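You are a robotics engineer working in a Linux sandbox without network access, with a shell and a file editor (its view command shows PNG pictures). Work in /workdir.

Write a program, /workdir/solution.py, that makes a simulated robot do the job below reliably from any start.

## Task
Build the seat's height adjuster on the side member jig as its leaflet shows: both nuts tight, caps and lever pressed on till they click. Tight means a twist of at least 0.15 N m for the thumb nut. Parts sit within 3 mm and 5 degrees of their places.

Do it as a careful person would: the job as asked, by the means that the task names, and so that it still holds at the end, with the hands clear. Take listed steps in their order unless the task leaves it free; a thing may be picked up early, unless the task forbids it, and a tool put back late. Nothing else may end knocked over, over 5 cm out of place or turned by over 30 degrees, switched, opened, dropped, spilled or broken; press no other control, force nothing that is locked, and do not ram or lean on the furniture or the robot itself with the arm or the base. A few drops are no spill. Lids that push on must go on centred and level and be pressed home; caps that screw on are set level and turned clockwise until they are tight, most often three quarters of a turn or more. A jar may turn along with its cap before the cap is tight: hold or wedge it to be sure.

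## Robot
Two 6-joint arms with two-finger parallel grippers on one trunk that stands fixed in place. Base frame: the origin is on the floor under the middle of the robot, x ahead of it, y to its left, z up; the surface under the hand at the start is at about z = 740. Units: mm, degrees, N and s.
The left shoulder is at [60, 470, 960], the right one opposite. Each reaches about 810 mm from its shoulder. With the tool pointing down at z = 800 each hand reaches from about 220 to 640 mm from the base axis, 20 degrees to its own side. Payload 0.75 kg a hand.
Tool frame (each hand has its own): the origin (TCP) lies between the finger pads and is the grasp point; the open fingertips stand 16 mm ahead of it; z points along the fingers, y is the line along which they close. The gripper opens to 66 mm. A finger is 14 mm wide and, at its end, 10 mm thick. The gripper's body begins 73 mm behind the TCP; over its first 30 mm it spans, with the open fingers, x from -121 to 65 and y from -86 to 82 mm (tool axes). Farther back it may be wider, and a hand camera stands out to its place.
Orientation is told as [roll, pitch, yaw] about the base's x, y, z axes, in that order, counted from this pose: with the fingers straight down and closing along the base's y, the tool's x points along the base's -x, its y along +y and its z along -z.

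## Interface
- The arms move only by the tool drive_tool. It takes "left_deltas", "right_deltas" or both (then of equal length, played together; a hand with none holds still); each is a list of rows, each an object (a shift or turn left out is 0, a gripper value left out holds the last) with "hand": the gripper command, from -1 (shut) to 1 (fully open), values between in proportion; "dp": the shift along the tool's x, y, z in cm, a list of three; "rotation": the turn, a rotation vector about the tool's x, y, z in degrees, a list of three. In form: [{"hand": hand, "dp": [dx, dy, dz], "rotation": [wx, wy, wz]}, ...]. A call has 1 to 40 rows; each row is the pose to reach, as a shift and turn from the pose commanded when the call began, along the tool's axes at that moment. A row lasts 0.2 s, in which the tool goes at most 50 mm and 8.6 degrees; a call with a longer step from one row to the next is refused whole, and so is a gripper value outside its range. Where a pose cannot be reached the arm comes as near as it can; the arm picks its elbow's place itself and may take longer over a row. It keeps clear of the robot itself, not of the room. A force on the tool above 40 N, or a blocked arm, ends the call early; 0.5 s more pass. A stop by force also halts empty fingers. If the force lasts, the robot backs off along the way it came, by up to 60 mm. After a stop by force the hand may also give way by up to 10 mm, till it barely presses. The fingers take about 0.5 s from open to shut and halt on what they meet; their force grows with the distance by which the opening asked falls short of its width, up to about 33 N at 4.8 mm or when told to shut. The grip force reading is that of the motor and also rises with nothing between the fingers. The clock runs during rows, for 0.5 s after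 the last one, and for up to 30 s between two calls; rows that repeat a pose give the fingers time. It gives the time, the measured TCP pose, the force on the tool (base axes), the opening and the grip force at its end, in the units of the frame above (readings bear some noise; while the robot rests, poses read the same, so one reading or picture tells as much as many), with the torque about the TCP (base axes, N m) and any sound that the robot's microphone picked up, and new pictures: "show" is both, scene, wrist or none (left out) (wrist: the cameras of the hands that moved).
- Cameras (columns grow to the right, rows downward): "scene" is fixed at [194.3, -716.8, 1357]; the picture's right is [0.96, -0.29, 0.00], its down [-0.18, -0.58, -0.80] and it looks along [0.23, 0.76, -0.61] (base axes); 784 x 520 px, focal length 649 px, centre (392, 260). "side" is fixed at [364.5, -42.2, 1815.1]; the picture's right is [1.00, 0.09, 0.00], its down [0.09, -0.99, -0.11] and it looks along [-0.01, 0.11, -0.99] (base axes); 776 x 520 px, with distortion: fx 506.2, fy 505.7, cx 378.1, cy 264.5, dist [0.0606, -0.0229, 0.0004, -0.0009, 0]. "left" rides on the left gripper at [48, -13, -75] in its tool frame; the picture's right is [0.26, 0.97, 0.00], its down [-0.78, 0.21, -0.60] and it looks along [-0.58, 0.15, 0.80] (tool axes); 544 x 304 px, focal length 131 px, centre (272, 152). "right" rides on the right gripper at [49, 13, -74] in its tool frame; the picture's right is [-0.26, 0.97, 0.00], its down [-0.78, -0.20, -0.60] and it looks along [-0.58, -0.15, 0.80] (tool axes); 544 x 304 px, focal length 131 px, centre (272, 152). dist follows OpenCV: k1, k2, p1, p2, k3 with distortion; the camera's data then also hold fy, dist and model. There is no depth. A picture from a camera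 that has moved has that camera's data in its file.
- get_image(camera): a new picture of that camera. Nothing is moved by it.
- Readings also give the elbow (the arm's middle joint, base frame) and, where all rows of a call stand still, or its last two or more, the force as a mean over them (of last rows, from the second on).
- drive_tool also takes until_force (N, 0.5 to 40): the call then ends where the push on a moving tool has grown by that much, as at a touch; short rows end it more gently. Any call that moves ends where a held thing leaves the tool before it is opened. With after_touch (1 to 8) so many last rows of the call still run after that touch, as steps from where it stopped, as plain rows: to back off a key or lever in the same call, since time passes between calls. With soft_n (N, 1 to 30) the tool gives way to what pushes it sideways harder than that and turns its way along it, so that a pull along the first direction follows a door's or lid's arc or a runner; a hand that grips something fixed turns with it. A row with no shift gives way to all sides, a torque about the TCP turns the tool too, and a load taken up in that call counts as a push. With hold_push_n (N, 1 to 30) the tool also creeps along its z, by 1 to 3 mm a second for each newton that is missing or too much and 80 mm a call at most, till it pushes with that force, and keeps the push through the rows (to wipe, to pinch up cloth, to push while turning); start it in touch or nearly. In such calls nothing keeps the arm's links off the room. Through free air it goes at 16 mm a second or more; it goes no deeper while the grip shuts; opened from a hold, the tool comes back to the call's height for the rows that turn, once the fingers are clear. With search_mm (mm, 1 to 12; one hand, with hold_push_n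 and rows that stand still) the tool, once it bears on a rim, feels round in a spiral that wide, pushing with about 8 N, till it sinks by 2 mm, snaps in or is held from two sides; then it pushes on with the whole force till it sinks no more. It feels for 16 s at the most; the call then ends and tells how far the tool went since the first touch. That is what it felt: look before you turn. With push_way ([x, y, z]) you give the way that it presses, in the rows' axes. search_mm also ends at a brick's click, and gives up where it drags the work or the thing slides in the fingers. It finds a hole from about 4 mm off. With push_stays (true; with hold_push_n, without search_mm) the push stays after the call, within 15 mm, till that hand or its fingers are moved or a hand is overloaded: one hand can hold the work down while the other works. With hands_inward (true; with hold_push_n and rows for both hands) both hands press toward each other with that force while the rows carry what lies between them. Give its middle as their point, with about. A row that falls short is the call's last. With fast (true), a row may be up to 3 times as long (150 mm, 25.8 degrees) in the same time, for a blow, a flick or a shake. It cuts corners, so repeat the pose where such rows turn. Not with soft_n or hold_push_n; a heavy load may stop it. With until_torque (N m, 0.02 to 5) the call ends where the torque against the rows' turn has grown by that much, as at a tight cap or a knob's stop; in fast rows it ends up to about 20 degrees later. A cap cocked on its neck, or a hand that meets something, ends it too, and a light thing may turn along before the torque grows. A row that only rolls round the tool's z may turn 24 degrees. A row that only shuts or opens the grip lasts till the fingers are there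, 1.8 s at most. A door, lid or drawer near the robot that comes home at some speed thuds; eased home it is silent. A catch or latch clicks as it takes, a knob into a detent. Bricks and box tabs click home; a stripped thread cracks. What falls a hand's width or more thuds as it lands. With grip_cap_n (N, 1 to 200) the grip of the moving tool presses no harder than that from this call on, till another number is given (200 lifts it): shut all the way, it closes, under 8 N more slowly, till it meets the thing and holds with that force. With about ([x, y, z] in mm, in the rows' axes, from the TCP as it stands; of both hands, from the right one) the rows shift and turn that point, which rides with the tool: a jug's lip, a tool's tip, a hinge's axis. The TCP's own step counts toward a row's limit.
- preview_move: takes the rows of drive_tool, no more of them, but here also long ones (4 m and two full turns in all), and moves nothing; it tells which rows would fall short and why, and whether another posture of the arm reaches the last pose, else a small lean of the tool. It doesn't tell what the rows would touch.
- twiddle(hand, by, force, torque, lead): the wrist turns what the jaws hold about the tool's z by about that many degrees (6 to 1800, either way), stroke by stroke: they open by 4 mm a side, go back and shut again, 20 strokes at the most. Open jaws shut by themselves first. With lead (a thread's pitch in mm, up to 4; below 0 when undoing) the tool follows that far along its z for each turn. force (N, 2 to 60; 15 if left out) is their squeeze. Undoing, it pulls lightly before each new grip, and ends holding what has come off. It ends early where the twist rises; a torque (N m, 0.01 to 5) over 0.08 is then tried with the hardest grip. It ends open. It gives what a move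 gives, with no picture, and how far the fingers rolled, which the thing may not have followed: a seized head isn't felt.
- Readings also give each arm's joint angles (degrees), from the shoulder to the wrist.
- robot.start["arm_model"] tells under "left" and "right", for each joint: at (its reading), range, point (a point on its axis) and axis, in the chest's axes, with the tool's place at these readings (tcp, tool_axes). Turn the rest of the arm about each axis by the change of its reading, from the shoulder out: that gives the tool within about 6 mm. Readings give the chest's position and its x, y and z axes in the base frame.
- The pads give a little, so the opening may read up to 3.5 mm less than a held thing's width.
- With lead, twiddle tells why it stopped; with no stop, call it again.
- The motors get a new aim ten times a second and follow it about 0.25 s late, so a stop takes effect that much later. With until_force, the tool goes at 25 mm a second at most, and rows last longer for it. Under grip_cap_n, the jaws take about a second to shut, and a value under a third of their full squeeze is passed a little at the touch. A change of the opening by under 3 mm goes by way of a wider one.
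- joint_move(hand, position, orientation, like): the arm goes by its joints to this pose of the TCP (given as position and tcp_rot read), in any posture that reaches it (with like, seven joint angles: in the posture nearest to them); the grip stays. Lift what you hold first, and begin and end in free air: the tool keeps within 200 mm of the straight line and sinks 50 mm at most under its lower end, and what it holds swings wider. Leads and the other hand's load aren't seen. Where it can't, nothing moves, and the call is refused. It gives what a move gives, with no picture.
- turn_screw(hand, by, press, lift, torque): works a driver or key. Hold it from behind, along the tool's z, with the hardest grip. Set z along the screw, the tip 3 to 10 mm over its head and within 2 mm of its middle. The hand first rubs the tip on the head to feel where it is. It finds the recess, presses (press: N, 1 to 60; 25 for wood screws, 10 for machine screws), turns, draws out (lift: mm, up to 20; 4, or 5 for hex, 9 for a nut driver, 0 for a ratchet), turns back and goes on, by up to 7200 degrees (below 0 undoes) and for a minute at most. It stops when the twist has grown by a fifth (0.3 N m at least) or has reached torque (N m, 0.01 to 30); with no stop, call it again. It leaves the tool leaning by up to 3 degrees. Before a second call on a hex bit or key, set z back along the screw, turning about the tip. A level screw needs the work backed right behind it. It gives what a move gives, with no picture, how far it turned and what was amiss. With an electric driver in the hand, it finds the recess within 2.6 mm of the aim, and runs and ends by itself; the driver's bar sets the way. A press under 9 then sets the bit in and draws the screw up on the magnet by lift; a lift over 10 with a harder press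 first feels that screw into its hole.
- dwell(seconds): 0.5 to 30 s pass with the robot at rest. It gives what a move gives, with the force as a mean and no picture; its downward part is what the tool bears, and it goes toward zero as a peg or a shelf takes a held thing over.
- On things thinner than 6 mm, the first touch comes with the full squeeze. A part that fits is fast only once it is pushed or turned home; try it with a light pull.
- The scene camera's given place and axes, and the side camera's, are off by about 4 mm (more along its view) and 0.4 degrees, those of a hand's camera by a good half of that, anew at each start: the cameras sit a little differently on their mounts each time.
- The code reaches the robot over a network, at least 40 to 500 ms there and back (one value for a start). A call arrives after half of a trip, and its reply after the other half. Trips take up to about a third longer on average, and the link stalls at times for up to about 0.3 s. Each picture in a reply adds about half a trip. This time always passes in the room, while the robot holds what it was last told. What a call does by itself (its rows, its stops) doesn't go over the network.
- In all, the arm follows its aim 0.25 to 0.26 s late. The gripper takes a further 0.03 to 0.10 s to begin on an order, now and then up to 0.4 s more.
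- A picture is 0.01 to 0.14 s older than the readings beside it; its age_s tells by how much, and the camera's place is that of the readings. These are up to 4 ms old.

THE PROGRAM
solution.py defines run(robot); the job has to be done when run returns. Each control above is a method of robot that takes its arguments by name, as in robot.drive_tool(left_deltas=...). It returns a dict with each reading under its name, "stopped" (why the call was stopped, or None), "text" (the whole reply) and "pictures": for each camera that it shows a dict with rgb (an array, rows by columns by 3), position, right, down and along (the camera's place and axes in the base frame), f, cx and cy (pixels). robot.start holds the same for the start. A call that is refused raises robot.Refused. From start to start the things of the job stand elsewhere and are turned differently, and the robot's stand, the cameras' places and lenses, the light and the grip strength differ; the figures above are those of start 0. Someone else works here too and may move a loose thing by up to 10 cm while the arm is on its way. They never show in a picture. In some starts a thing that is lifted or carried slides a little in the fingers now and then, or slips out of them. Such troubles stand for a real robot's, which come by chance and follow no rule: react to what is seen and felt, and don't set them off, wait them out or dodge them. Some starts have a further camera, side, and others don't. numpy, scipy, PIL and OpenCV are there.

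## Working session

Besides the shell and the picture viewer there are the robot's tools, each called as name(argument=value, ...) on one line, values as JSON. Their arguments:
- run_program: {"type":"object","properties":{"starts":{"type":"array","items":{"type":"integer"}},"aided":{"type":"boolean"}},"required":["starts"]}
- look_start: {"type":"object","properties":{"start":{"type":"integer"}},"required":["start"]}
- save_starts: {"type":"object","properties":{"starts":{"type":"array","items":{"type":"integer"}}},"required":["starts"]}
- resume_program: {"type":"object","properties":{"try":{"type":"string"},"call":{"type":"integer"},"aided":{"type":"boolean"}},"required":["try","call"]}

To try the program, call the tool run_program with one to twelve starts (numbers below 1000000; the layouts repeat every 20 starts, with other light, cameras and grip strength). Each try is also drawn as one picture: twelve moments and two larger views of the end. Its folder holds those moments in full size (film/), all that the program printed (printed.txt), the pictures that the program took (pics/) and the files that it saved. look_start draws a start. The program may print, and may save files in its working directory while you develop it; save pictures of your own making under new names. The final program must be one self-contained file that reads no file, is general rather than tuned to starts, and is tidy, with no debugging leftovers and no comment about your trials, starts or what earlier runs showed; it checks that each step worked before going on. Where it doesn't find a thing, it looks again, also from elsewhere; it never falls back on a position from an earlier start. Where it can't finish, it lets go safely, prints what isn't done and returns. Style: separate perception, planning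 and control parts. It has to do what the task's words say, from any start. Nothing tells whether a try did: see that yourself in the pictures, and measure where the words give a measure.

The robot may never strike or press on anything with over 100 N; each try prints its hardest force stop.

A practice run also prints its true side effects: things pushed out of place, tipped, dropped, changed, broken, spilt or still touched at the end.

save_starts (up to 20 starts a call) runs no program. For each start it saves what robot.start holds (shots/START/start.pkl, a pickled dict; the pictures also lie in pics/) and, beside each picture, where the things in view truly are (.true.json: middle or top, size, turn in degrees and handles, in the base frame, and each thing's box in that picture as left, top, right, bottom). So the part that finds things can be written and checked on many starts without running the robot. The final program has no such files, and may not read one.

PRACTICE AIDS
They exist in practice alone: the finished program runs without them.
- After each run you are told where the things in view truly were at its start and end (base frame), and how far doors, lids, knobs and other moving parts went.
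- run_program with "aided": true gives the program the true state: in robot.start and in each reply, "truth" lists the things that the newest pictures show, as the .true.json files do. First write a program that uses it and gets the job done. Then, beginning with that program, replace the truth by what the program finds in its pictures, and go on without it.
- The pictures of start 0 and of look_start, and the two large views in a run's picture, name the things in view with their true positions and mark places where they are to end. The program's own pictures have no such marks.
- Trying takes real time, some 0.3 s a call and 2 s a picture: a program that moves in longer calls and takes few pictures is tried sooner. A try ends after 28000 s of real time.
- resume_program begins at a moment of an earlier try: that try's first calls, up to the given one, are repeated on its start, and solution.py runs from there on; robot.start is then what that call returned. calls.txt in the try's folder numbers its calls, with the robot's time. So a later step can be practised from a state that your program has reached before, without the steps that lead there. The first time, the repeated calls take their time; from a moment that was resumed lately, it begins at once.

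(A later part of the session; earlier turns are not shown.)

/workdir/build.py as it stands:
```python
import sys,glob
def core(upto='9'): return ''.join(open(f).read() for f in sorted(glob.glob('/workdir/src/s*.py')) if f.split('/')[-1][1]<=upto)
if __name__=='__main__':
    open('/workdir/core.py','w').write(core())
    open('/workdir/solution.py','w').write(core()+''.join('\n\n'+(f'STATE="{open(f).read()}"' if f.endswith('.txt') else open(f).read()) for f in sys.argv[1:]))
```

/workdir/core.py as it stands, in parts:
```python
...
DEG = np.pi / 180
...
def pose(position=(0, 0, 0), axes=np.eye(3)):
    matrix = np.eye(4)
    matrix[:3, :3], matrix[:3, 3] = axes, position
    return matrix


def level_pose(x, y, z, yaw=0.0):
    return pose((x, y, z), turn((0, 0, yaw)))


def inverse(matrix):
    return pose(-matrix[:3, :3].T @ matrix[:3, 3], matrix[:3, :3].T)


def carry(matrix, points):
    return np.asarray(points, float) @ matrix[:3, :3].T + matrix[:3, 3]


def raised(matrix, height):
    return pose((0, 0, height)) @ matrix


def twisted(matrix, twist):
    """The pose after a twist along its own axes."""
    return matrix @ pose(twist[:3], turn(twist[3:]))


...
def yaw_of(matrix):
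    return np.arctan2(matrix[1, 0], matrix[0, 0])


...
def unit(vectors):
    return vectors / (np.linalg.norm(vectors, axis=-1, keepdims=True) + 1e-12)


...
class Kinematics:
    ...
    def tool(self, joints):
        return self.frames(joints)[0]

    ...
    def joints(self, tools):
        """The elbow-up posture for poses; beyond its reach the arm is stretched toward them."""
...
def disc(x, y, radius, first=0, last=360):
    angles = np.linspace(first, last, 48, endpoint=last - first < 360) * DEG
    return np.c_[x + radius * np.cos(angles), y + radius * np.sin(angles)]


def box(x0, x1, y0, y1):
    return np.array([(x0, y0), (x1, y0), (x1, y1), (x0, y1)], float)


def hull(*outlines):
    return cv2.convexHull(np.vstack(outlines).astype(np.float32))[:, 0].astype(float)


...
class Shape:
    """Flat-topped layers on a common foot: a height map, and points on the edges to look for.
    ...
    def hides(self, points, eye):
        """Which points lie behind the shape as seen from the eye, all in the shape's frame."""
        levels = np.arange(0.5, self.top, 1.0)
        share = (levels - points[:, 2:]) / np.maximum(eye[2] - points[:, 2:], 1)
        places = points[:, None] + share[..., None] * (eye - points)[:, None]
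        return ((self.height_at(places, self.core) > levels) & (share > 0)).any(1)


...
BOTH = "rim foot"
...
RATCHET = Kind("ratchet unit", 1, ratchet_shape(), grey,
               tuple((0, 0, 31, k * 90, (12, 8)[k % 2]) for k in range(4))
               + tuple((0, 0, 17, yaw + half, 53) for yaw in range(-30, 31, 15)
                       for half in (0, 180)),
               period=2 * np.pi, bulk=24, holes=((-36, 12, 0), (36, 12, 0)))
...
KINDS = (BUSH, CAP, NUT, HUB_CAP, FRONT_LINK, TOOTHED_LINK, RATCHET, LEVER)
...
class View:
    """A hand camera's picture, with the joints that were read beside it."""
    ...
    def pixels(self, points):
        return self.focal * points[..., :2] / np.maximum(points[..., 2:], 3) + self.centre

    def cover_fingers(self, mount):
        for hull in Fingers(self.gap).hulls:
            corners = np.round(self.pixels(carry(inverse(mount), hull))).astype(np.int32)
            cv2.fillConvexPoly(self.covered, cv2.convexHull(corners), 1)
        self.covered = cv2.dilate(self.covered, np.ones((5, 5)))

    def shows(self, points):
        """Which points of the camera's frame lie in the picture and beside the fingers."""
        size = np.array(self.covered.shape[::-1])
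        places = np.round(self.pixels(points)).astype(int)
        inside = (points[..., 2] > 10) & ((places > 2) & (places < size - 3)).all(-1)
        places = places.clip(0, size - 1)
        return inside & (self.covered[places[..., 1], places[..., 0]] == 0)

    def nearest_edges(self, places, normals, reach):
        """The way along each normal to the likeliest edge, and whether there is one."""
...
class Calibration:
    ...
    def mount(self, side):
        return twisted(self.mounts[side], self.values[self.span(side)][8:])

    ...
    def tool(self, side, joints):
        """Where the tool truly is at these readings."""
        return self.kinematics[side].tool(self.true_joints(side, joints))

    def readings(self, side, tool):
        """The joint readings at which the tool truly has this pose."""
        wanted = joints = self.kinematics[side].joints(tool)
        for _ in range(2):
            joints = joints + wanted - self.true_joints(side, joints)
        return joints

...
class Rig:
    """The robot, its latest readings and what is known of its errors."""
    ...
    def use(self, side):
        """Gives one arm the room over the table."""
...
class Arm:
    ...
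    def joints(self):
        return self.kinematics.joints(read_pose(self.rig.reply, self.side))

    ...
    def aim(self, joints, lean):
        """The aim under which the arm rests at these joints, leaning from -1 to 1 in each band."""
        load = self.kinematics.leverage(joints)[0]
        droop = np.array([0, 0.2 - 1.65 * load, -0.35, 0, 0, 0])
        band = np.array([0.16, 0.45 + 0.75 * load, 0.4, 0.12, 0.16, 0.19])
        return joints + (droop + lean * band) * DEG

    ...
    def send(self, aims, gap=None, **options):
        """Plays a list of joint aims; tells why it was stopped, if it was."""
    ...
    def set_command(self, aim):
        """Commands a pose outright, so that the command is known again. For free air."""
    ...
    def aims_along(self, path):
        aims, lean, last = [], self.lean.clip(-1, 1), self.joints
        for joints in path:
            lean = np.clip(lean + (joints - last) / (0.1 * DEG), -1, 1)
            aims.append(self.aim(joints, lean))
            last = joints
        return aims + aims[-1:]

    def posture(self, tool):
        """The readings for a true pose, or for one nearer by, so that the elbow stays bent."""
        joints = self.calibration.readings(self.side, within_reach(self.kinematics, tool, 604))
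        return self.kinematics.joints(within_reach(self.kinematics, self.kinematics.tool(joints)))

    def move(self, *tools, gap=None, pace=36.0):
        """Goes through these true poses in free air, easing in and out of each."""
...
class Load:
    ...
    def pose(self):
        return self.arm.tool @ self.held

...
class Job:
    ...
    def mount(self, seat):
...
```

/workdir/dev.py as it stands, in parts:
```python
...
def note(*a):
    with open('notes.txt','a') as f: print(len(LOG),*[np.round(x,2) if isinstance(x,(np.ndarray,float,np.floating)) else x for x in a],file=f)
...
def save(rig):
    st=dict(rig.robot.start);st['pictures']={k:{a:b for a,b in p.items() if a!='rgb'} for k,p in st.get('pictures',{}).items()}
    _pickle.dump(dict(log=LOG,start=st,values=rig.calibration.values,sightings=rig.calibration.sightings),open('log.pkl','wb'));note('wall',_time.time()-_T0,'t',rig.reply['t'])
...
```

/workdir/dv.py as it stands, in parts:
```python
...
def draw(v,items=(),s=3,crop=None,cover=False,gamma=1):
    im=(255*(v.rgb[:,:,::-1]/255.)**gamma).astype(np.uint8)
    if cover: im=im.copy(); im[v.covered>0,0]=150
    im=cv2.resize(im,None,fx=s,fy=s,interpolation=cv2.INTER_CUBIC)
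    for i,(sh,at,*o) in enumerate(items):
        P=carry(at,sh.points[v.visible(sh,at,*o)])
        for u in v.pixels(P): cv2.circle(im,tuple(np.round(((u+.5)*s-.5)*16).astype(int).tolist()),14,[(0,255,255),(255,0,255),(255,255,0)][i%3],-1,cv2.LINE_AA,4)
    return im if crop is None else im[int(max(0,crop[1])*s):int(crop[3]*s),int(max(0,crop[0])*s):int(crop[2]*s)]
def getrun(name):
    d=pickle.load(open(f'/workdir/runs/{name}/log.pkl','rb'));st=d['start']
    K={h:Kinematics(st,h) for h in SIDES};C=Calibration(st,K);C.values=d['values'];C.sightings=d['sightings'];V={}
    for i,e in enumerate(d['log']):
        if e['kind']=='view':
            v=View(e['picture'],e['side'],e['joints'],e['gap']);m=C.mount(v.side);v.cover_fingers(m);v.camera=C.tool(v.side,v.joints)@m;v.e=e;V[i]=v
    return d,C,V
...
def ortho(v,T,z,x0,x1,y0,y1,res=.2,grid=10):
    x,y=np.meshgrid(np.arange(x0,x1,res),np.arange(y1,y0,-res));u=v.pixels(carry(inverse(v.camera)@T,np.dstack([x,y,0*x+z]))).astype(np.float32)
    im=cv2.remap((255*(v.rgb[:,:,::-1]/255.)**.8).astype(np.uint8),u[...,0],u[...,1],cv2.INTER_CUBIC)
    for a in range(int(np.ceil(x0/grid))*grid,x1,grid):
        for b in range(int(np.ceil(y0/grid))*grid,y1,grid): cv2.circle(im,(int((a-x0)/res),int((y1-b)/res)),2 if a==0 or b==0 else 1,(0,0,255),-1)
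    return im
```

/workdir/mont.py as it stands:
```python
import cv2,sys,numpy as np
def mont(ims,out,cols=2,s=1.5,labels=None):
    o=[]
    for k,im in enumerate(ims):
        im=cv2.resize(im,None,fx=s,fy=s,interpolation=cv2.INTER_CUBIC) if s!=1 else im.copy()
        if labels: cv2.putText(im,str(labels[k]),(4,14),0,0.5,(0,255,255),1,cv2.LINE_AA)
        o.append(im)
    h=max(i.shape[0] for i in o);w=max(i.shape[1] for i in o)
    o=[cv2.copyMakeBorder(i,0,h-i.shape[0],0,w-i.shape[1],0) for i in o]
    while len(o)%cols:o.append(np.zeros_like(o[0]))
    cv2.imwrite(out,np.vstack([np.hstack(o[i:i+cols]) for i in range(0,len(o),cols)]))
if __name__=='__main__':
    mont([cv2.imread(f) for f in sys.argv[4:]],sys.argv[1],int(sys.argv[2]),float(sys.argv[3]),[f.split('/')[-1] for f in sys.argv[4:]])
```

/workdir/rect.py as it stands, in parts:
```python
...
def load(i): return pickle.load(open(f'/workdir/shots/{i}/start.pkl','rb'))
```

```bash
cd /workdir && sed 's/  */ /g' runs/026_start0/notes.txt | cut -c1-130 | head -58; python3 - <<'E'
import re,numpy as np
L=[l for l in open('/workdir/runs/026_start0/notes.txt') if '[' in l]
for half in (L[:56],L[56:]):
  for tag in ('A [','A dwell','A still','C [','D0','D ['):
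    v=np.array([np.r_[tuple(np.array(x.split(),float) for x in re.findall(r'\[([-\d. e+]+)\]',l)[:2])] for l in half if ' '+tag in l]);print(tag,v.mean(0).round(2),v.std(0).round(2))
E
```

```text
5 A [-1.59 1.85 -5.17] [-0.04 0.14 0.59 0.26 -0.03 -0.24] lean [-0.18 0.89 -0.48 -1.17 -0.79 0.25]
6 A dwell [-1.39 1.75 -5.17] [-0.04 0.21 0.46 0.26 0.03 -0.23] lean [-0.22 0.84 -0.15 -1.15 -1.18 0.21]
7 A still [-1.39 1.65 -5.17] [-0.04 0.23 0.42 0.26 0.05 -0.24] lean [-0.17 0.82 -0.06 -1.17 -1.3 0.26]
8 A still [-1.29 1.55 -5.27] [-0.04 0.28 0.35 0.26 0.07 -0.24] lean [-0.16 0.79 0.13 -1.18 -1.45 0.26]
9 A [-0.59 -0.65 -1.37] [-0.03 0.46 -0.69 -0.16 0.63 0.22] lean [ 0.49 0.65 2.72 0.33 -4.93 -0.16]
10 A dwell [-0.79 -0.35 -2.07] [-0.02 0.37 -0.38 -0.16 0.41 0.23] lean [ 0.43 0.72 1.96 0.36 -3.58 -0.22]
11 A still [-0.89 -0.25 -2.47] [-0.02 0.44 -0.47 -0.16 0.52 0.23] lean [ 0.42 0.66 2.16 0.36 -4.26 -0.23]
12 A still [-0.59 -0.05 -2.97] [ 0.01 0.49 -0.47 -0.17 0.47 0.27] lean [ 0.2 0.62 2.16 0.45 -3.94 -0.43]
13 A [ -2.99 2.15 -10.67] [-0. 0.16 1.57 -0.08 -0.83 -0.07] lean [ 0.09 0.87 -2.93 1.65 4.21 -0.65]
14 A dwell [ -2.99 2.35 -10.87] [ 0.01 0.13 1.67 -0.08 -0.9 -0.05] lean [-0.01 0.9 -3.17 1.69 4.63 -0.74]
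15 A still [ -2.99 2.45 -10.97] [ 0.02 0.12 1.72 -0.09 -0.93 -0.04] lean [-0.06 0.91 -3.29 1.71 4.84 -0.78]
16 A still [ -2.89 2.45 -11.07] [ 0.03 0.14 1.68 -0.09 -0.93 -0.03] lean [-0.1 0.89 -3.21 1.73 4.8 -0.82]
17 A [ 0.01 0.65 -2.17] [-0. 0.05 0.3 0.17 -0.25 -0.26] lean [-0.34 0.96 0.24 -0.45 0.58 0.92]
18 A dwell [-0.29 0.65 -2.97] [-0.02 0.11 0.33 0.18 -0.23 -0.29] lean [-0.22 0.92 0.18 -0.49 0.47 1.03]
19 A still [-0.39 0.65 -3.27] [-0.02 0.09 0.41 0.15 -0.31 -0.17] lean [-0.24 0.93 -0.03 -0.22 0.91 0.44]
20 A still [-0.49 0.75 -3.57] [-0.02 0.06 0.53 0.15 -0.39 -0.17] lean [-0.25 0.95 -0.33 -0.22 1.46 0.43]
21 A [-0.79 0.15 -4.17] [-0.03 0.24 0.3 -0.02 -0.23 0.08] lean [ 0.13 0.82 0.26 -0.82 0.45 0.6 ]
22 A dwell [-0.89 0.55 -4.87] [-0.01 0.15 0.59 -0.03 -0.44 0.1 ] lean [-0.03 0.88 -0.46 -0.75 1.75 0.46]
23 A still [-0.99 0.65 -5.27] [-0. 0.23 0.5 -0.03 -0.33 0.1 ] lean [-0.03 0.83 -0.26 -0.75 1.07 0.45]
24 A still [-1.29 0.35 -5.47] [-0.05 0.22 0.55 -0.02 -0.37 0.06] lean [ 0.23 0.83 -0.38 -0.86 1.34 0.7 ]
25 A [ 0.51 0.55 -0.27] [ 0.1 0.02 0.01 -0.11 -0.03 0.04] lean [ 0.07 0.98 0.98 0.21 -0.8 -0.11]
26 A dwell [ 0.41 0.85 -1.07] [ 0.11 -0.04 0.28 -0.08 -0.24 -0.06] lean [ 0.03 1.03 0.31 -0.04 0.49 0.42]
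27 A still [ 0.31 0.95 -1.47] [ 0.11 0.04 0.2 -0.08 -0.13 -0.06] lean [ 0.02 0.97 0.51 -0.03 -0.18 0.42]
28 A still [ 0.11 0.75 -1.77] [ 0.08 0.04 0.25 -0.07 -0.19 -0.09] lean [ 0.2 0.97 0.38 -0.11 0.17 0.58]
29 A [-1.29 2.25 -7.27] [ 0.1 0.11 1.07 -0.06 -0.58 0.22] lean [-1.23 0.91 -1.68 1.12 2.65 -0.14]
30 A dwell [-1.59 2.35 -7.77] [ 0.09 0.14 1.1 -0.06 -0.54 0.2 ] lean [-1.15 0.89 -1.74 1.08 2.35 -0.07]
31 A still [-1.89 2.35 -7.97] [ 0.07 0.07 1.26 -0.05 -0.63 0.18] lean [-1.03 0.94 -2.14 1.03 2.95 0.04]
32 A still [-2.09 2.35 -8.27] [ 0.06 0.14 1.17 -0.05 -0.51 0.17] lean [-0.95 0.89 -1.93 1. 2.2 0.11]
33 A [-0.99 -0.65 -0.77] [-0.11 0.02 0.09 0.04 -0.01 -0.12] lean [-0.28 0.98 0.78 0.7 -0.95 -0.35]
34 A dwell [-1.19 -0.55 -1.57] [-0.12 0.08 0.1 0.04 0.01 -0.13] lean [-0.25 0.94 0.74 0.69 -1.08 -0.32]
35 A still [-1.29 -0.45 -1.97] [-0.12 0.05 0.24 0.04 -0.09 -0.13] lean [-0.26 0.96 0.4 0.69 -0.42 -0.32]
36 A still [-1.49 -0.65 -2.47] [-0.15 0.06 0.32 0.05 -0.18 -0.16] lean [-0.08 0.95 0.21 0.61 0.12 -0.16]
38 C [-0.09 0.15 0.93] [ 0.02 -0.19 0.2 -0.04 -0.11 0.13] lean [ 0.36 -0.86 0.5 1.31 -0.31 -0.81]
40 C [0.11 0.65 1.13] [ 0.03 -0.04 -0.16 0.07 0.3 0.1 ] lean [-0.09 1.03 1.4 0.44 -2.87 -1.53]
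42 C [-0.29 0.15 -0.47] [-0.02 0.12 -0.18 0.04 0.26 -0.13] lean [-0.89 -0.48 1.46 -0.32 -2.62 -0.33]
44 C [-1.49 0.15 -1.27] [-0.05 -0.25 0.7 -0.11 -0.35 -0.29] lean [ 0.12 0.52 -0.75 -0.1 1.18 0.51]
46 C [0.11 1.15 0.43] [ 0.04 -0.02 -0.09 0.16 0.31 -0.21] lean [ 0.09 1.01 1.23 -0.32 -2.92 0.12]
48 C [ 0.11 0.55 -0.17] [ 0.01 0.13 -0.25 0.1 0.32 -0.03] lean [-0.76 -1.1 1.63 -1.87 -3.01 -0.25]
50 C [-0.69 -0.55 1.03] [-0.1 -0.09 -0.03 0.06 0.12 -0.21] lean [ 0.71 0.52 1.07 -1.52 -1.73 2.13]
52 C [ 0.11 -0.75 4.03] [-0.05 -0.16 -0.44 0.02 0.39 -0.06] lean [ 1.32 0.68 2.1 -1.14 -3.46 1.29]
53 D0 [ 0.41 0.95 -0.07] [ 0.17 -0.09 0.19 -0.27 -0.1 0.27] lean [-0.07 1.07 0.53 1.26 -0.41 -0.42]
54 D [ 0.31 1.15 -0.47] [ 0.18 -0.04 0.15 -0.27 -0.01 0.28] lean [-0.12 1.03 0.63 1.28 -0.96 -0.47]
55 D0 [ 0.51 -0.05 -0.57] [ 0.05 0.16 -0.19 -0.09 0.03 -0.01] lean [-1.34 0.88 1.48 1.78 -1.2 -0.96]
56 D [-0.39 0.65 -5.07] [-0.02 0.47 -0.02 0.15 0.05 -0.17] lean [-0.87 0.64 1.05 -0.21 -1.29 -0.09]
57 D0 [-1.49 0.65 -6.87] [-0.04 0.37 0.5 -0.02 -0.27 0.07] lean [-0.44 0.71 -0.25 -0.84 0.69 0.64]
58 D [-1.59 0.75 -7.17] [-0.04 0.34 0.62 -0.02 -0.36 0.07] lean [-0.45 0.74 -0.55 -0.83 1.24 0.63]
59 D0 [-0.49 -1.15 -0.97] [-0.09 0.05 0.11 -0.08 -0.26 -0.05] lean [0.44 0.96 0.71 0.04 0.64 0.2 ]
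60 D [-0.89 -0.85 -1.77] [-0.09 0.02 0.3 -0.08 -0.32 -0.05] lean [0.46 0.98 0.24 0.04 1.02 0.21]
61 D0 [ 0.01 1.25 -1.27] [ 0.05 -0. 0.21 0.14 -0.01 0.18] lean [ 0.7 1. 0.47 -0.32 -0.94 -0.22]
62 D [ 0.41 0.95 -1.67] [ 0.05 0.07 0.17 0.14 -0.14 0.19] lean [ 0.69 0.95 0.56 -0.31 -0.11 -0.23]
63 D0 [-0.39 0.75 -4.27] [ 0.05 0.11 0.58 -0.08 -0.49 -0.4 ] lean [-0.14 0.92 -0.44 -0.36 2.03 1.09]
64 D [-0.49 0.85 -4.67] [ 0.05 0.08 0.71 -0.08 -0.59 -0.4 ] lean [-0.15 0.94 -0.77 -0.35 2.68 1.09]
65 D0 [-0.69 0.95 -4.37] [ 0.01 -0. 0.8 0.04 -0.6 0.19] lean [-0.77 1. -1.01 0.07 2.76 0.01]
66 D [-0.79 1.05 -4.67] [ 0.01 0.07 0.71 0.04 -0.48 0.19] lean [-0.78 0.95 -0.77 0.07 1.99 0. ]
67 D0 [-0.39 -0.65 -2.37] [-0.04 0.02 0.44 -0.1 -0.56 -0. ] lean [-0.68 0.98 -0.1 0.46 2.49 -1. ]
68 D [-0.89 -0.35 -3.97] [-0.09 0.2 0.34 0.03 -0.34 -0.09] lean [-0.4 0.84 0.15 -0.57 1.14 -0.52]
70 A [-0.48 0.93 -0.31] [ 0.09 -0.02 0.1 -0.11 0.12 0.24] lean [ 0.45 1.02 0.75 0.08 -1.74 -0.24]
71 A dwell [-0.48 1.13 -0.61] [ 0.15 -0.02 0.16 -0.22 0.06 0.34] lean [ 0.08 1.01 0.6 1.01 -1.36 -0.81]
A [ [-0.97  0.79 -3.98 -0.    0.15  0.4   0.01 -0.17 -0.02] [0.99 1.1  3.38 0.07 0.14 0.64 0.14 0.41 0.18]
A dwell [-1.09  0.95 -4.54  0.    0.14  0.52  0.01 -0.24 -0.03] [0.93 1.05 3.17 0.07 0.11 0.59 0.13 0.37 0.18]
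A still [-1.22  0.97 -4.96 -0.    0.17  0.54  0.01 -0.24 -0.02] [0.91 1.03 3.02 0.07 0.13 0.62 0.13 0.4  0.16]
C [ [-0.26  0.19  0.7  -0.02 -0.06 -0.03  0.04  0.16 -0.09] [0.53 0.58 1.48 0.05 0.13 0.33 0.08 0.24 0.14]
D0 [-0.32  0.34 -2.6   0.02  0.08  0.33 -0.06 -0.28  0.03] [0.6  0.81 2.21 0.07 0.13 0.29 0.11 0.23 0.19]
D [ [-0.54  0.52 -3.68  0.01  0.15  0.37 -0.01 -0.27  0.  ] [0.62 0.68 2.07 0.08 0.16 0.26 0.13 0.21 0.21]
A [ [-0.33  0.33 -0.86 -0.01  0.01  0.16  0.04 -0.15 -0.  ] [0.68 0.51 0.61 0.08 0.15 0.25 0.15 0.18 0.21]
A dwell [-0.44  0.47 -1.3  -0.01  0.06  0.16  0.04 -0.12  0.01] [0.66 0.52 0.56 0.1  0.14 0.23 0.19 0.15 0.24]
A still [-0.64  0.63 -1.74 -0.01  0.09  0.21  0.04 -0.15  0.  ] [0.62 0.49 0.54 0.1  0.12 0.19 0.19 0.14 0.24]
C [ [ 0.17 -0.01  0.68  0.01 -0.11  0.06  0.   -0.07  0.02] [0.31 0.34 0.2  0.04 0.08 0.12 0.08 0.15 0.12]
D0 [-0.24  0.33 -0.58  0.    0.04  0.06  0.01 -0.01  0.04] [0.63 0.74 1.04 0.05 0.08 0.19 0.17 0.19 0.15]
D [ [-0.5   0.47 -1.16 -0.01  0.07  0.11  0.03 -0.04 -0.02] [0.66 0.77 1.04 0.05 0.07 0.18 0.18 0.19 0.17]
```

```bash
cd /workdir && cat > x10.py <<'E'
def run(robot):
    rig=Rig(robot);arm=rig.use('left');K=arm.kinematics;rng=np.random.default_rng(1)
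    for q in ([-40,61,35,0,67,0],[-40,46,70,0,64,0]):
        q=np.array(q)*DEG;goal=K.tool(q);e=int(round(q[2]/DEG))
        arm.move(raised(goal,20),goal)
        def rep(tag,g=goal):
            note(e,tag,(arm.tool-g)[:3,3],(arm.joints-K.joints(g))/DEG,'lean',arm.lean,rig.reply['t'])
        def jm(g): arm.set_command(arm.aims_along([arm.posture(g)])[-1])
        def lower(depth):
            start, lean = arm.joints, arm.lean
            step = arm.calibration.readings(arm.side, raised(arm.tool, -depth)) - start
            way = np.sign(step) * (abs(step) > 0.1 * DEG)
            lean = np.where(way == 0, lean, way * np.clip(way * lean, 0.7, 1.5))
            return arm.aim(start + step, lean)
        for k in range(12):
            jm(raised(goal,7));jm(goal);rep('C')
            g=raised(arm.tool,-9);arm.set_command(lower(9));rep('CL',g)
        for k in range(12):
            arm.send(arm.aims_along([arm.posture(raised(goal,7))])[:1]);arm.send(arm.aims_along([arm.posture(goal)])[:1]);rep('A1')
            g=raised(arm.tool,-9);arm.send([lower(9)]);rep('A1L',g)
        for k in range(8):
            arm.move(pose(np.r_[rng.normal(0,8,2),25])@goal,raised(goal,3));rep('E0')
            for j in range(1,5):
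                step=K.joints(raised(goal,3-j))-arm.joints;lean=arm.lean
                way=np.sign(step)*(abs(step)>0.06*DEG)
                lean=np.where(way*lean>0.7,lean,np.where(way==0,lean,0.9*way))
                arm.set_command(arm.aim(arm.joints+step*(way!=0),lean));rep(f'E{j}',raised(goal,3-j))
    save(rig)
E
python3 build.py dev.py x10.py; cat > t26.py <<'E'
import re,sys,glob,numpy as np,collections
np.set_printoptions(precision=2,suppress=True,linewidth=200)
for f in sorted(glob.glob(sys.argv[1]+'/notes.txt')):
    G=collections.defaultdict(list);t0=0
    for l in open(f):
        if '[' not in l: continue
        w=l.split();t=float(w[-1]);G[w[1]+' '+w[2]].append(np.r_[(*(np.array(x.split(),float) for x in re.findall(r'\[([-\d. e+]+)\]',l)[:2]),t-t0)]);t0=t
    print(f)
    for k,v in G.items(): v=np.array(v);print(k.ljust(8),v.mean(0)[[0,1,2,-1]],v.std(0)[:-1],'xy rms %.2f'%np.sqrt((v[:,:2]**2).sum(1).mean()))
E
```

```text
(no output)
```

run_program(starts=[0])

```text
start 0: the program ran to its end; ended at 216 s after 229 calls; force stops 0; side effects: none; picture: runs/027_start0/film.png
truly, at the start (base frame, mm): pivot bush middle [364.0, 300.0, 745.0], turned 172.0 degrees; pivot bush middle [306.0, 288.0, 745.0], turned -123.0 degrees; front link middle [505.0, 277.0, 755.0], turned -79.0 degrees; toothed link middle [537.0, 100.0, 755.0], turned -79.0 degrees; ratchet unit middle [524.0, -85.0, 760.0], turned -94.0 degrees; retaining cap middle [277.0, 397.0, 747.0], turned 39.0 degrees; retaining cap middle [333.0, 370.0, 747.0], turned -93.0 degrees; retaining cap middle [380.0, 247.0, 747.0], turned 2.0 degrees; retaining cap middle [255.0, 311.0, 747.0], turned -93.0 degrees; thumb nut middle [398.0, -147.0, 748.0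], turned -121.0 degrees; thumb nut middle [354.0, -314.0, 748.0], turned 51.0 degrees; height lever middle [569.0, -170.0, 748.0], turned -13.0 degrees; hub cap middle [317.0, -188.0, 747.0], turned -75.0 degrees; link pad middle [523.0, 182.0, 746.0], turned -79.0 degrees; height adjuster leaflet middle [725.0, 135.0, 873.0], turned -90.0 degrees
truly, at the end (base frame, mm): pivot bush middle [364.0, 300.0, 745.0], turned 172.0 degrees; pivot bush middle [306.0, 288.0, 745.0], turned -123.0 degrees; front link middle [505.0, 277.0, 755.0], turned -79.0 degrees; toothed link middle [537.0, 100.0, 755.0], turned -79.0 degrees; ratchet unit middle [524.0, -85.0, 760.0], turned -94.0 degrees; retaining cap middle [277.0, 397.0, 747.0], turned 39.0 degrees; retaining cap middle [333.0, 370.0, 747.0], turned -93.0 degrees; retaining cap middle [380.0, 247.0, 747.0], turned 2.0 degrees; retaining cap middle [255.0, 311.0, 747.0], turned -93.0 degrees; thumb nut middle [398.0, -147.0, 748.0], turned -121.0 degrees; thumb nut middle [354.0, -314.0, 748.0], turned 51.0 degrees; height lever middle [569.0, -170.0, 748.0], turned -13.0 degrees; hub cap middle [317.0, -188.0, 747.0], turned -75.0 degrees; link pad middle [523.0, 182.0, 746.0], turned -79.0 degrees; gear middle [380.0, -680.0, 754.0], turned 90.0 degrees; height adjuster leaflet middle [725.0, 135.0, 873.0], turned -90.0 degrees
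```

```bash
cd /workdir && python3 t26.py 'runs/027*'
```

```text
runs/027_start0/notes.txt
35 C     [-0.26  0.31  0.05  2.52] [0.29 0.36 1.58 0.03 0.12 0.37 0.12 0.33 0.15] xy rms 0.61
35 CL    [-0.29  0.26  1.15  0.86] [0.5  0.26 1.82 0.04 0.07 0.31 0.12 0.28 0.1 ] xy rms 0.68
35 A1    [-0.43  0.06  0.18  1.81] [0.65 0.66 1.25 0.07 0.11 0.32 0.06 0.3  0.14] xy rms 1.02
35 A1L   [-0.26  0.24  0.71  0.82] [0.5  0.63 1.99 0.05 0.16 0.47 0.14 0.38 0.23] xy rms 0.87
35 E0    [-0.47  0.8   1.32  1.66] [0.88 0.82 1.19 0.1  0.32 0.67 0.13 0.43 0.12] xy rms 1.52
35 E1    [-0.35  0.01 -2.12  0.85] [1.01 0.64 1.91 0.07 0.18 0.24 0.17 0.37 0.23] xy rms 1.25
35 E2    [-0.4   0.02 -1.28  0.87] [0.68 0.73 1.42 0.05 0.2  0.3  0.12 0.28 0.08] xy rms 1.08
35 E3    [-0.17  0.39  0.39  0.86] [0.7  0.84 1.08 0.06 0.11 0.27 0.19 0.31 0.24] xy rms 1.17
35 E4    [0.56 0.1  0.26 0.84] [0.77 0.9  1.76 0.05 0.18 0.34 0.13 0.39 0.1 ] xy rms 1.32
70 C     [ 0.31 -0.08  0.81  1.97] [0.52 0.28 0.22 0.03 0.08 0.15 0.09 0.2  0.16] xy rms 0.68
70 CL    [ 0.06 -0.06 -0.17  0.84] [0.4  0.29 0.32 0.02 0.13 0.21 0.05 0.19 0.06] xy rms 0.50
70 A1    [ 0.29 -0.39  0.73  1.67] [0.76 0.74 0.92 0.05 0.13 0.17 0.13 0.13 0.11] xy rms 1.16
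70 A1L   [0.11 0.01 0.25 0.82] [0.34 0.42 1.25 0.04 0.2  0.15 0.09 0.11 0.09] xy rms 0.56
70 E0    [-0.54  0.19  2.47  1.63] [0.58 0.45 1.15 0.06 0.19 0.27 0.16 0.25 0.14] xy rms 0.93
70 E1    [-0.42  0.42 -1.31  0.86] [0.34 0.64 1.18 0.05 0.15 0.14 0.07 0.23 0.15] xy rms 0.94
70 E2    [ 0.21 -0.12 -0.07  0.85] [0.58 0.6  1.12 0.06 0.13 0.16 0.12 0.11 0.16] xy rms 0.87
70 E3    [ 0.3  -0.24  0.3   0.81] [0.58 0.71 0.8  0.05 0.04 0.12 0.08 0.16 0.27] xy rms 0.99
70 E4    [ 0.38  0.02 -0.06  0.84] [0.73 0.61 0.51 0.09 0.05 0.13 0.16 0.1  0.14] xy rms 1.03
```

```bash
cd /workdir && cat > t27.py <<'E'
from dv import *
import glob
out=[]
for n in sorted(glob.glob('runs/025*'))+sorted(glob.glob('runs/024*')):
    d,C,V=getrun(n[5:])
    for i,v in V.items():
        for k,at in v.e.get('parts',[])[-1:]:
            if KINDS[k] is RATCHET:
                v.camera=v.e['camera'];W=v.camera@at
                out.append((n[5:],i,v.e['picture'],v.side,v.joints,v.gap,v.camera,C.mount(v.side),at))
pickle.dump(out,open('ratchet.pkl','wb'));print(len(out))
for o in out[:40]:
    W=o[6]@o[8];T=o[6]@inverse(o[7]);print(o[0],o[1],'gap %.1f z %.1f tilt %.0f'%(o[5],W[2,3]-740,np.arccos(-T[2,2])/DEG),(inverse(W)@o[6])[:3,3])
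E
python3 t27.py
```

```text
93
025_start302 298 gap 65.8 z -0.4 tilt 30 [-53.89  17.67 145.7 ]
025_start302 301 gap 65.8 z -0.3 tilt 30 [-81.51  14.34 100.44]
025_start302 312 gap 52.6 z -0.6 tilt 30 [-81.6   13.87  73.83]
025_start302 314 gap 52.6 z 68.7 tilt 30 [-81.65  14.41  74.44]
025_start314 268 gap 65.7 z 1.1 tilt 30 [ 46.75 -44.26 144.54]
025_start314 270 gap 65.7 z 1.0 tilt 30 [ 66.59 -51.64 100.68]
025_start314 273 gap 53.0 z 1.3 tilt 30 [ 67.63 -49.76  71.25]
025_start314 279 gap 53.0 z 6.5 tilt 30 [ 68.99 -44.01  72.99]
025_start314 285 gap 65.5 z 0.5 tilt 15 [-40.6   -7.83 164.51]
025_start314 287 gap 65.5 z 0.6 tilt 15 [-65.2  -23.46 121.77]
025_start314 293 gap 53.1 z 0.9 tilt 15 [-63.21 -21.69  93.7 ]
025_start314 295 gap 53.1 z 67.4 tilt 14 [-62.41 -21.35  94.13]
025_start315 274 gap 65.8 z 0.2 tilt 24 [-53.36  -3.05 159.4 ]
025_start315 276 gap 65.8 z 0.3 tilt 24 [-81.51  -8.23 116.92]
025_start315 281 gap 53.1 z 0.3 tilt 24 [-79.55  -8.76  88.27]
025_start315 283 gap 53.1 z 69.0 tilt 23 [-79.64  -8.69  88.05]
025_start315 289 gap 53.1 z 66.2 tilt 23 [-79.47  -8.53  88.16]
025_start315 303 gap 53.1 z 65.3 tilt 26 [-76.13 -11.12  90.89]
025_start315 305 gap 53.1 z 32.1 tilt 23 [-75.49 -12.58  91.02]
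025_start315 316 gap 66.0 z 27.0 tilt 23 [-46.16  12.56 125.  ]
025_start315 318 gap 66.0 z 27.3 tilt 23 [-70.74  29.16 106.16]
025_start315 441 gap 65.9 z -0.0 tilt 16 [ 14.31 -10.74 195.55]
025_start318 230 gap 66.0 z -0.6 tilt 15 [-41.1   -6.43 169.95]
025_start318 232 gap 66.0 z -1.1 tilt 15 [-64.78 -22.11 127.27]
025_start318 236 gap 52.7 z -1.6 tilt 15 [-65.98 -17.67  97.28]
025_start318 238 gap 52.7 z 67.4 tilt 13 [-66.4  -18.66  96.66]
025_start321 219 gap 65.9 z 0.3 tilt 30 [-54.19 -17.63 147.41]
025_start321 221 gap 65.9 z 0.7 tilt 30 [-80.86 -32.09 101.87]
025_start321 224 gap 53.0 z 0.8 tilt 30 [-80.17 -26.9   74.54]
025_start321 226 gap 53.0 z 72.7 tilt 29 [-79.95 -27.48  75.07]
025_start324 415 gap 65.5 z 1.1 tilt 3 [ 12.76 -21.41 175.93]
025_start324 417 gap 65.5 z 1.6 tilt 3 [ 38.13 -35.14 131.72]
025_start324 421 gap 53.1 z 1.6 tilt 3 [ 36.31 -35.85 102.59]
025_start324 428 gap 53.1 z 69.7 tilt 3 [ 37.24 -35.07 102.31]
025_start326 229 gap 65.7 z 1.2 tilt 30 [-53.66  -2.87 147.02]
025_start326 231 gap 65.7 z 1.6 tilt 30 [-80.22 -10.28 102.7 ]
025_start326 238 gap 53.2 z 1.8 tilt 30 [-79.01 -10.03  76.03]
025_start326 240 gap 53.2 z 68.1 tilt 29 [-78.48  -9.76  76.48]
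025_start327 250 gap 65.9 z -0.2 tilt 40 [-76.37  26.68 129.26]
025_start327 252 gap 65.9 z 0.5 tilt 39 [-88.53  35.89  83.11]
```

```bash
cd /workdir && cat > t28.py <<'E'
from dv import *
R=pickle.load(open('ratchet.pkl','rb'))
def mk(o):
    v=View(o[2],o[3],o[4],o[5]);v.cover_fingers(o[7]);v.camera=o[6];return v
def shape():
    layers = [(disc(0, 0, 26.5), 29, BOTH)]
    layers += [(hull(disc(0, 0, 10.7), disc(x, 12, 10.7)), 29, BOTH) for x in (-36, 36)]
    layers += [(disc(x, 12, 4.8), 0, "rim") for x in (-36, 36)]
    return Shape(layers + [(box(-4, 4, -6, 6), 40, "foot"), (box(-3.4, 3.4, -5.4, 5.4), 41, "rim")])
if __name__=='__main__':
    S=shape();ims=[]
    for k in (1,5,13,31,39,10):
        v=mk(R[k]);at=R[k][8];u=v.pixels(carry(at,np.array([[0,0,15.]])))[0];r=85
        ims.append(cv2.resize(draw(v,[(S,at)],4,(u[0]-r,u[1]-r*.7,u[0]+r,u[1]+r*.7),gamma=.7),(640,448)))
    cv2.imwrite('v/a.png',np.vstack([np.hstack(ims[i:i+2]) for i in range(0,6,2)]))
E
python3 t28.py
```

```text
(no output)
```

View /workdir/v/a.png

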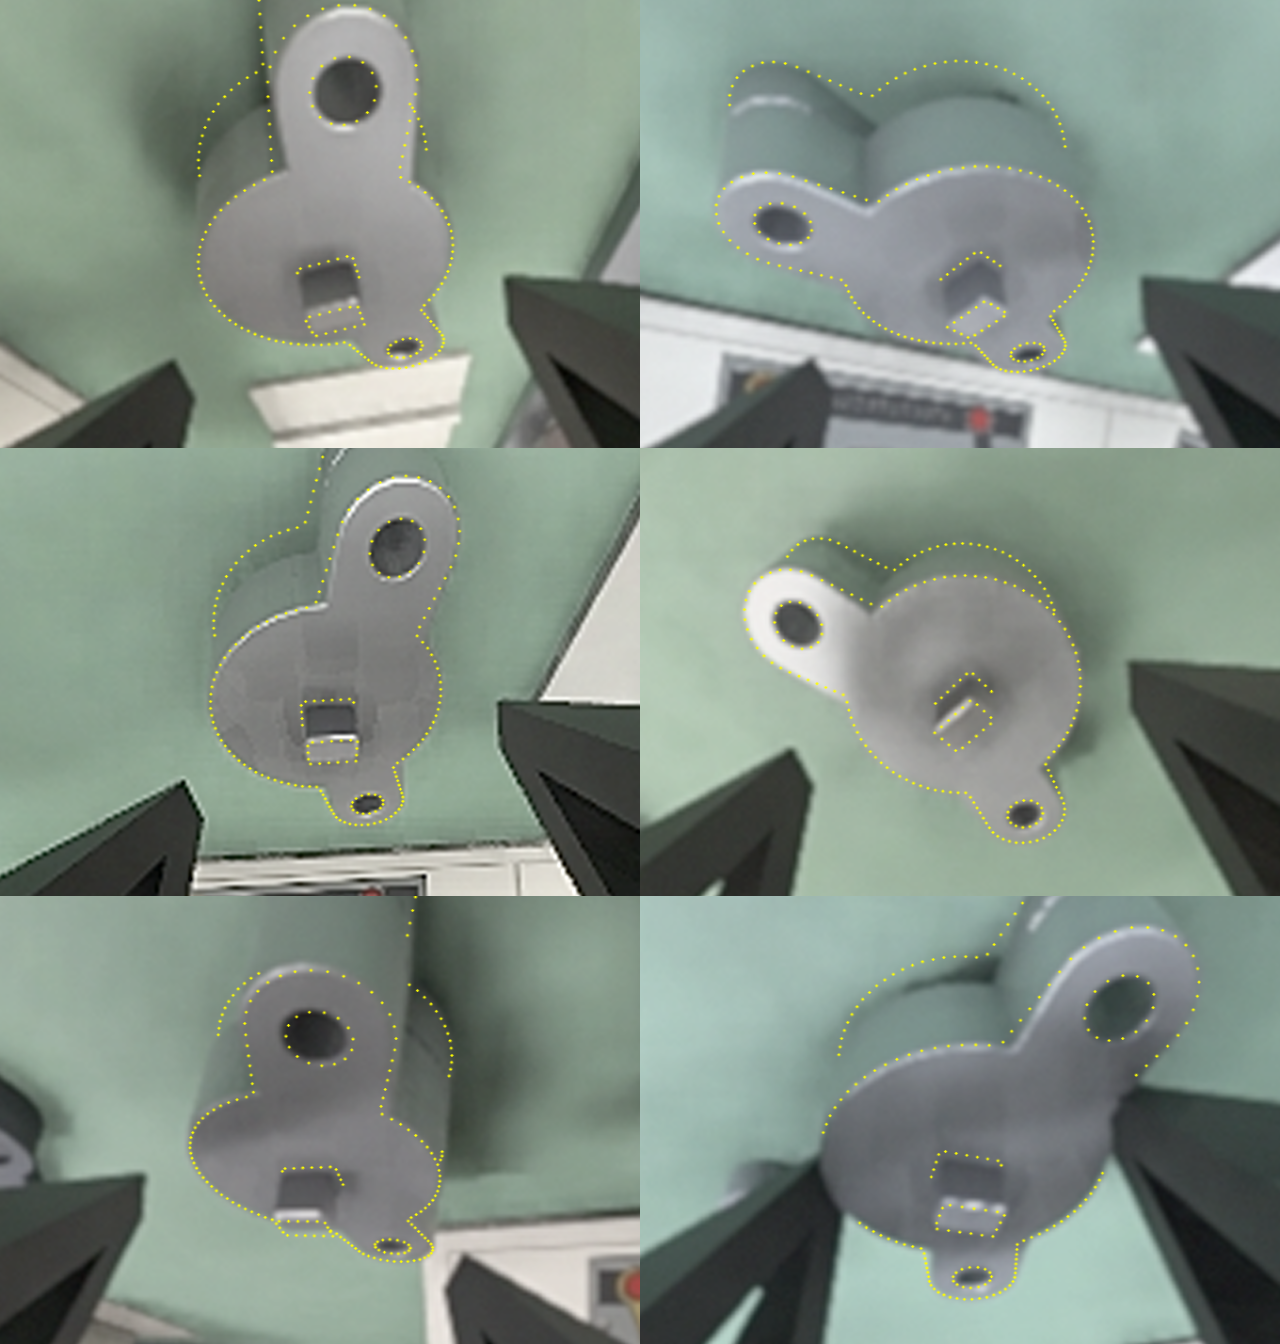

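```bash
cd /workdir && cat > t29.py <<'E'
from t28 import *
from scipy.optimize import least_squares
S0=RATCHET.shape
names='rb top low re ex ey rh sx sy st fx fy ox oy'.split()
p=np.array([26.5,29,10,10.7,36,12,4.8,3.4,5.4,41,4,6,0,0.])
def edges(p):
    rb,top,low,re,ex,ey,rh,sx,sy,st,fx,fy,ox,oy=p;G=[]
    def arc(x,y,r,z,a0,a1,n):
        a=np.linspace(a0,a1,n)*DEG;G.append((np.c_[x+r*np.cos(a),y+r*np.sin(a),0*a+z],np.c_[-np.sin(a),np.cos(a),0*a]))
    def line(a,b,n):
        t=np.linspace(.15,.85,n)[:,None];a=np.array(a);b=np.array(b);G.append((a+t*(b-a),np.tile(unit(b-a),(n,1))))
    for z in (top,low): arc(0,0,rb,z,48,132,18);arc(0,0,rb,z,192,348,34)
    for s in (1,-1):
        m=18.4 if s>0 else 161.6
        arc(s*ex,ey,re,top,m-90,m+90,16);arc(s*ex,ey,rh,top,0,340,15)
        d=unit(np.array([s*ex,ey,0]));nn=np.array([-d[1],d[0],0])
        for t in(1,-1): line(d*25+t*re*nn+(0,0,top),np.array([s*ex,ey,top])+t*re*nn,5)
    for x,y,z in((sx,sy,st),(fx,fy,top)):
        c=[(ox-x,oy-y,z),(ox+x,oy-y,z),(ox+x,oy+y,z),(ox-x,oy+y,z)]
        for k in range(4): line(c[k],c[(k+1)%4],4)
    return np.vstack([g[0] for g in G]),np.vstack([g[1] for g in G]),np.concatenate([[i]*len(g[0]) for i,g in enumerate(G)])
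items=[]
for o in R:
    W=o[6]@o[8]
    if W[2,3]-740<3 and (inverse(W)@o[6])[2,3]<140: items.append((mk(o),level_pose(*W[:2,3],740,yaw_of(W))))
print(len(items));T=np.zeros((len(items),6))
for it,reach in enumerate((4,3,2,1.5,1.5)):
    P,D,Gi=edges(p);obs=[]
    for (v,W),t in zip(items,T):
        at=inverse(v.camera)@twisted(W,t);eye=inverse(at)[:3,3]
        keep=v.shows(carry(at,P))&~S0.hides(P+(0,0,.3),eye)
        lowpts=(Gi==2)|(Gi==3);keep&=~lowpts|((unit(P[:,:2])*unit(eye[:2]-P[:,:2])).sum(1)>0.2)
        u=v.pixels(carry(at,P[keep]));w=unit(v.pixels(carry(at,P[keep]+.1*D[keep]))-u);n=w[:,::-1]*(1,-1)
        dist,f=v.nearest_edges(u,n,reach);obs.append((np.where(keep)[0][f],n[f],((u*n).sum(1)+dist)[f]))
    def res(x,split=False):
        P=edges(x[:14])[0];r=[];q=[(x[4]-36)*20,(x[5]-12)*20]
        for (v,W),t,(i,n,g) in zip(items,x[14:].reshape(-1,6),obs):
            r.append((v.pixels(carry(inverse(v.camera)@twisted(W,t),P[i]))*n).sum(1)-g);q+=list(t[2:5]/(0.5,.3*DEG,.3*DEG)*.5)
        return r if split else np.r_[np.concatenate(r),q]
    s=least_squares(res,np.r_[p,T.ravel()],loss='soft_l1',f_scale=.4,x_scale=np.r_[np.ones(14),np.tile([1,1,1,.02,.02,.02],len(T))],max_nfev=6);p=s.x[:14];T=s.x[14:].reshape(-1,6)
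    print(dict(zip(names,p.round(2).tolist())))
r=res(s.x,True);g=np.concatenate([Gi[o[0]] for o in obs]);r=np.concatenate(r)
print([(k,(g==k).sum(),round(np.median(abs(r[g==k])),2)) for k in np.unique(g)]);print(T.mean(0)/(1,1,1,DEG,DEG,DEG),T.std(0)/(1,1,1,DEG,DEG,DEG))
E
time python3 t29.py
```

```text
39
{'rb': 26.75, 'top': 29.51, 'low': 11.21, 're': 10.64, 'ex': 36.0, 'ey': 12.11, 'rh': 4.65, 'sx': 3.63, 'sy': 5.57, 'st': 40.48, 'fx': 3.0, 'fy': 5.58, 'ox': 0.05, 'oy': -0.05}
{'rb': 26.76, 'top': 29.77, 'low': 11.56, 're': 10.66, 'ex': 35.99, 'ey': 12.19, 'rh': 4.66, 'sx': 3.78, 'sy': 5.6, 'st': 40.66, 'fx': 2.38, 'fy': 5.3, 'ox': -0.05, 'oy': -0.07}
{'rb': 26.74, 'top': 29.76, 'low': 11.57, 're': 10.63, 'ex': 35.99, 'ey': 12.18, 'rh': 4.65, 'sx': 3.82, 'sy': 5.62, 'st': 40.64, 'fx': 1.33, 'fy': 4.72, 'ox': -0.04, 'oy': -0.02}
{'rb': 26.73, 'top': 29.8, 'low': 11.67, 're': 10.61, 'ex': 35.99, 'ey': 12.15, 'rh': 4.64, 'sx': 3.83, 'sy': 5.6, 'st': 40.66, 'fx': -68.56, 'fy': -366.89, 'ox': -0.05, 'oy': -0.02}
{'rb': 26.72, 'top': 29.8, 'low': 11.67, 're': 10.61, 'ex': 35.98, 'ey': 12.14, 'rh': 4.64, 'sx': 3.84, 'sy': 5.59, 'st': 40.69, 'fx': -68.55, 'fy': -366.93, 'ox': -0.09, 'oy': -0.03}
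[(np.int64(0), np.int64(536), np.float64(0.14)), (np.int64(1), np.int64(1098), np.float64(0.13)), (np.int64(2), np.int64(26), np.float64(0.63)), (np.int64(3), np.int64(414), np.float64(0.12)), (np.int64(4), np.int64(586), np.float64(0.16)), (np.int64(5), np.int64(538), np.float64(0.38)), (np.int64(6), np.int64(152), np.float64(0.86)), (np.int64(7), np.int64(191), np.float64(0.38)), (np.int64(8), np.int64(566), np.float64(0.25)), (np.int64(9), np.int64(544), np.float64(0.29)), (np.int64(10), np.int64(167), np.float64(0.56)), (np.int64(11), np.int64(111), np.float64(0.78)), (np.int64(12), np.int64(151), np.float64(0.31)), (np.int64(13), np.int64(143), np.float64(0.16)), (np.int64(14), np.int64(144), np.float64(0.24)), (np.int64(15), np.int64(150), np.float64(0.22)), (np.int64(16), np.int64(6), np.float64(0.6)), (np.int64(17), np.int64(13), np.float64(0.51)), (np.int64(18), np.int64(3), np.float64(1.34)), (np.int64(19), np.int64(18), np.float64(0.19))]
[-0.03 -0.09 -0.17  0.1   0.07 -0.06] [0.5  0.33 1.02 0.36 0.26 0.87]
real	1m2.213s
user	1m2.541s
sys	0m0.837s
```

```bash
cd /workdir && python3 - <<'E'
s=open('t29.py').read()
s=s.replace("st fx fy ox oy'","st w1 w2 zh ze'").replace("41,4,6,0,0.])","41,10.7,10.7,29.7,29.7])").replace("st,fx,fy,ox,oy=p","st,w1,w2,zh,ze=p;ox=oy=0")
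s=s.replace("[26.5,29,10,10.7,36,12,4.8,3.4,5.4,41","[26.7,29.8,11.7,10.6,36,12,4.65,3.8,5.6,40.7")
s=s.replace("arc(s*ex,ey,re,top,m-90,m+90,16);arc(s*ex,ey,rh,top,0,340,15)","arc(s*ex,ey,re,ze,m-90,m+90,16);arc(s*ex,ey,rh,zh,0,340,15)")
s=s.replace("line(d*25+t*re*nn+(0,0,top)","line(d*25+t*(w1 if t*s>0 else w2)*nn+(0,0,top)").replace("((sx,sy,st),(fx,fy,top))","((sx,sy,st),)").replace("(4,3,2,1.5,1.5)","(3,2,2,1.5)")
s=s.replace("print([(k,(g==k).sum(),round(np.median(abs(r[g==k])),2))","print([(int(k),int((g==k).sum()),float(round(np.median(r[g==k]),2)),float(round(np.median(abs(r[g==k])),2)))")
s+='''
ims=[]
P=edges(p)[0]
for k in (2,6,20,27):
    v,W=items[k];W=twisted(W,T[k]);im=ortho(v,W,p[1],-50,50,-30,30,res=.15)
    for x,y,z in P[abs(P[:,2]-p[1])<2]: cv2.circle(im,(int((x+50)/.15),int((30-y)/.15)),1,(0,255,255),-1)
    ims.append(im)
cv2.imwrite('v/a.png',np.vstack([np.hstack(ims[:2]),np.hstack(ims[2:])]))
'''
open('t29.py','w').write(s)
E
python3 t29.py
```

```text
39
{'rb': 26.67, 'top': 29.7, 'low': 11.4, 're': 10.56, 'ex': 36.03, 'ey': 12.02, 'rh': 4.65, 'sx': 3.71, 'sy': 5.57, 'st': 40.53, 'w1': 12.86, 'w2': 9.47, 'zh': 29.74, 'ze': 29.72}
{'rb': 26.7, 'top': 29.75, 'low': 11.52, 're': 10.6, 'ex': 36.02, 'ey': 11.98, 'rh': 4.64, 'sx': 3.8, 'sy': 5.59, 'st': 40.59, 'w1': 13.0, 'w2': 9.15, 'zh': 29.75, 'ze': 29.82}
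{'rb': 26.69, 'top': 29.81, 'low': 11.68, 're': 10.58, 'ex': 36.02, 'ey': 11.99, 'rh': 4.62, 'sx': 3.84, 'sy': 5.61, 'st': 40.65, 'w1': 13.03, 'w2': 9.06, 'zh': 29.84, 'ze': 29.92}
{'rb': 26.68, 'top': 29.83, 'low': 11.74, 're': 10.59, 'ex': 36.0, 'ey': 11.97, 'rh': 4.62, 'sx': 3.84, 'sy': 5.59, 'st': 40.66, 'w1': 13.04, 'w2': 9.04, 'zh': 29.87, 'ze': 29.95}
[(0, 535, -0.01, 0.15), (1, 1095, 0.01, 0.12), (2, 26, -0.03, 0.3), (3, 419, 0.02, 0.14), (4, 586, -0.01, 0.13), (5, 541, -0.32, 0.35), (6, 167, -0.08, 0.28), (7, 194, 0.13, 0.25), (8, 561, -0.01, 0.24), (9, 544, 0.08, 0.3), (10, 179, 0.0, 0.2), (11, 140, 0.02, 0.2), (12, 151, 0.01, 0.25), (13, 143, 0.01, 0.15), (14, 144, 0.07, 0.29), (15, 150, 0.1, 0.22)]
[-0.07 -0.17 -0.15  0.11  0.06 -0.23] [0.56 0.33 1.04 0.35 0.22 0.86]
```

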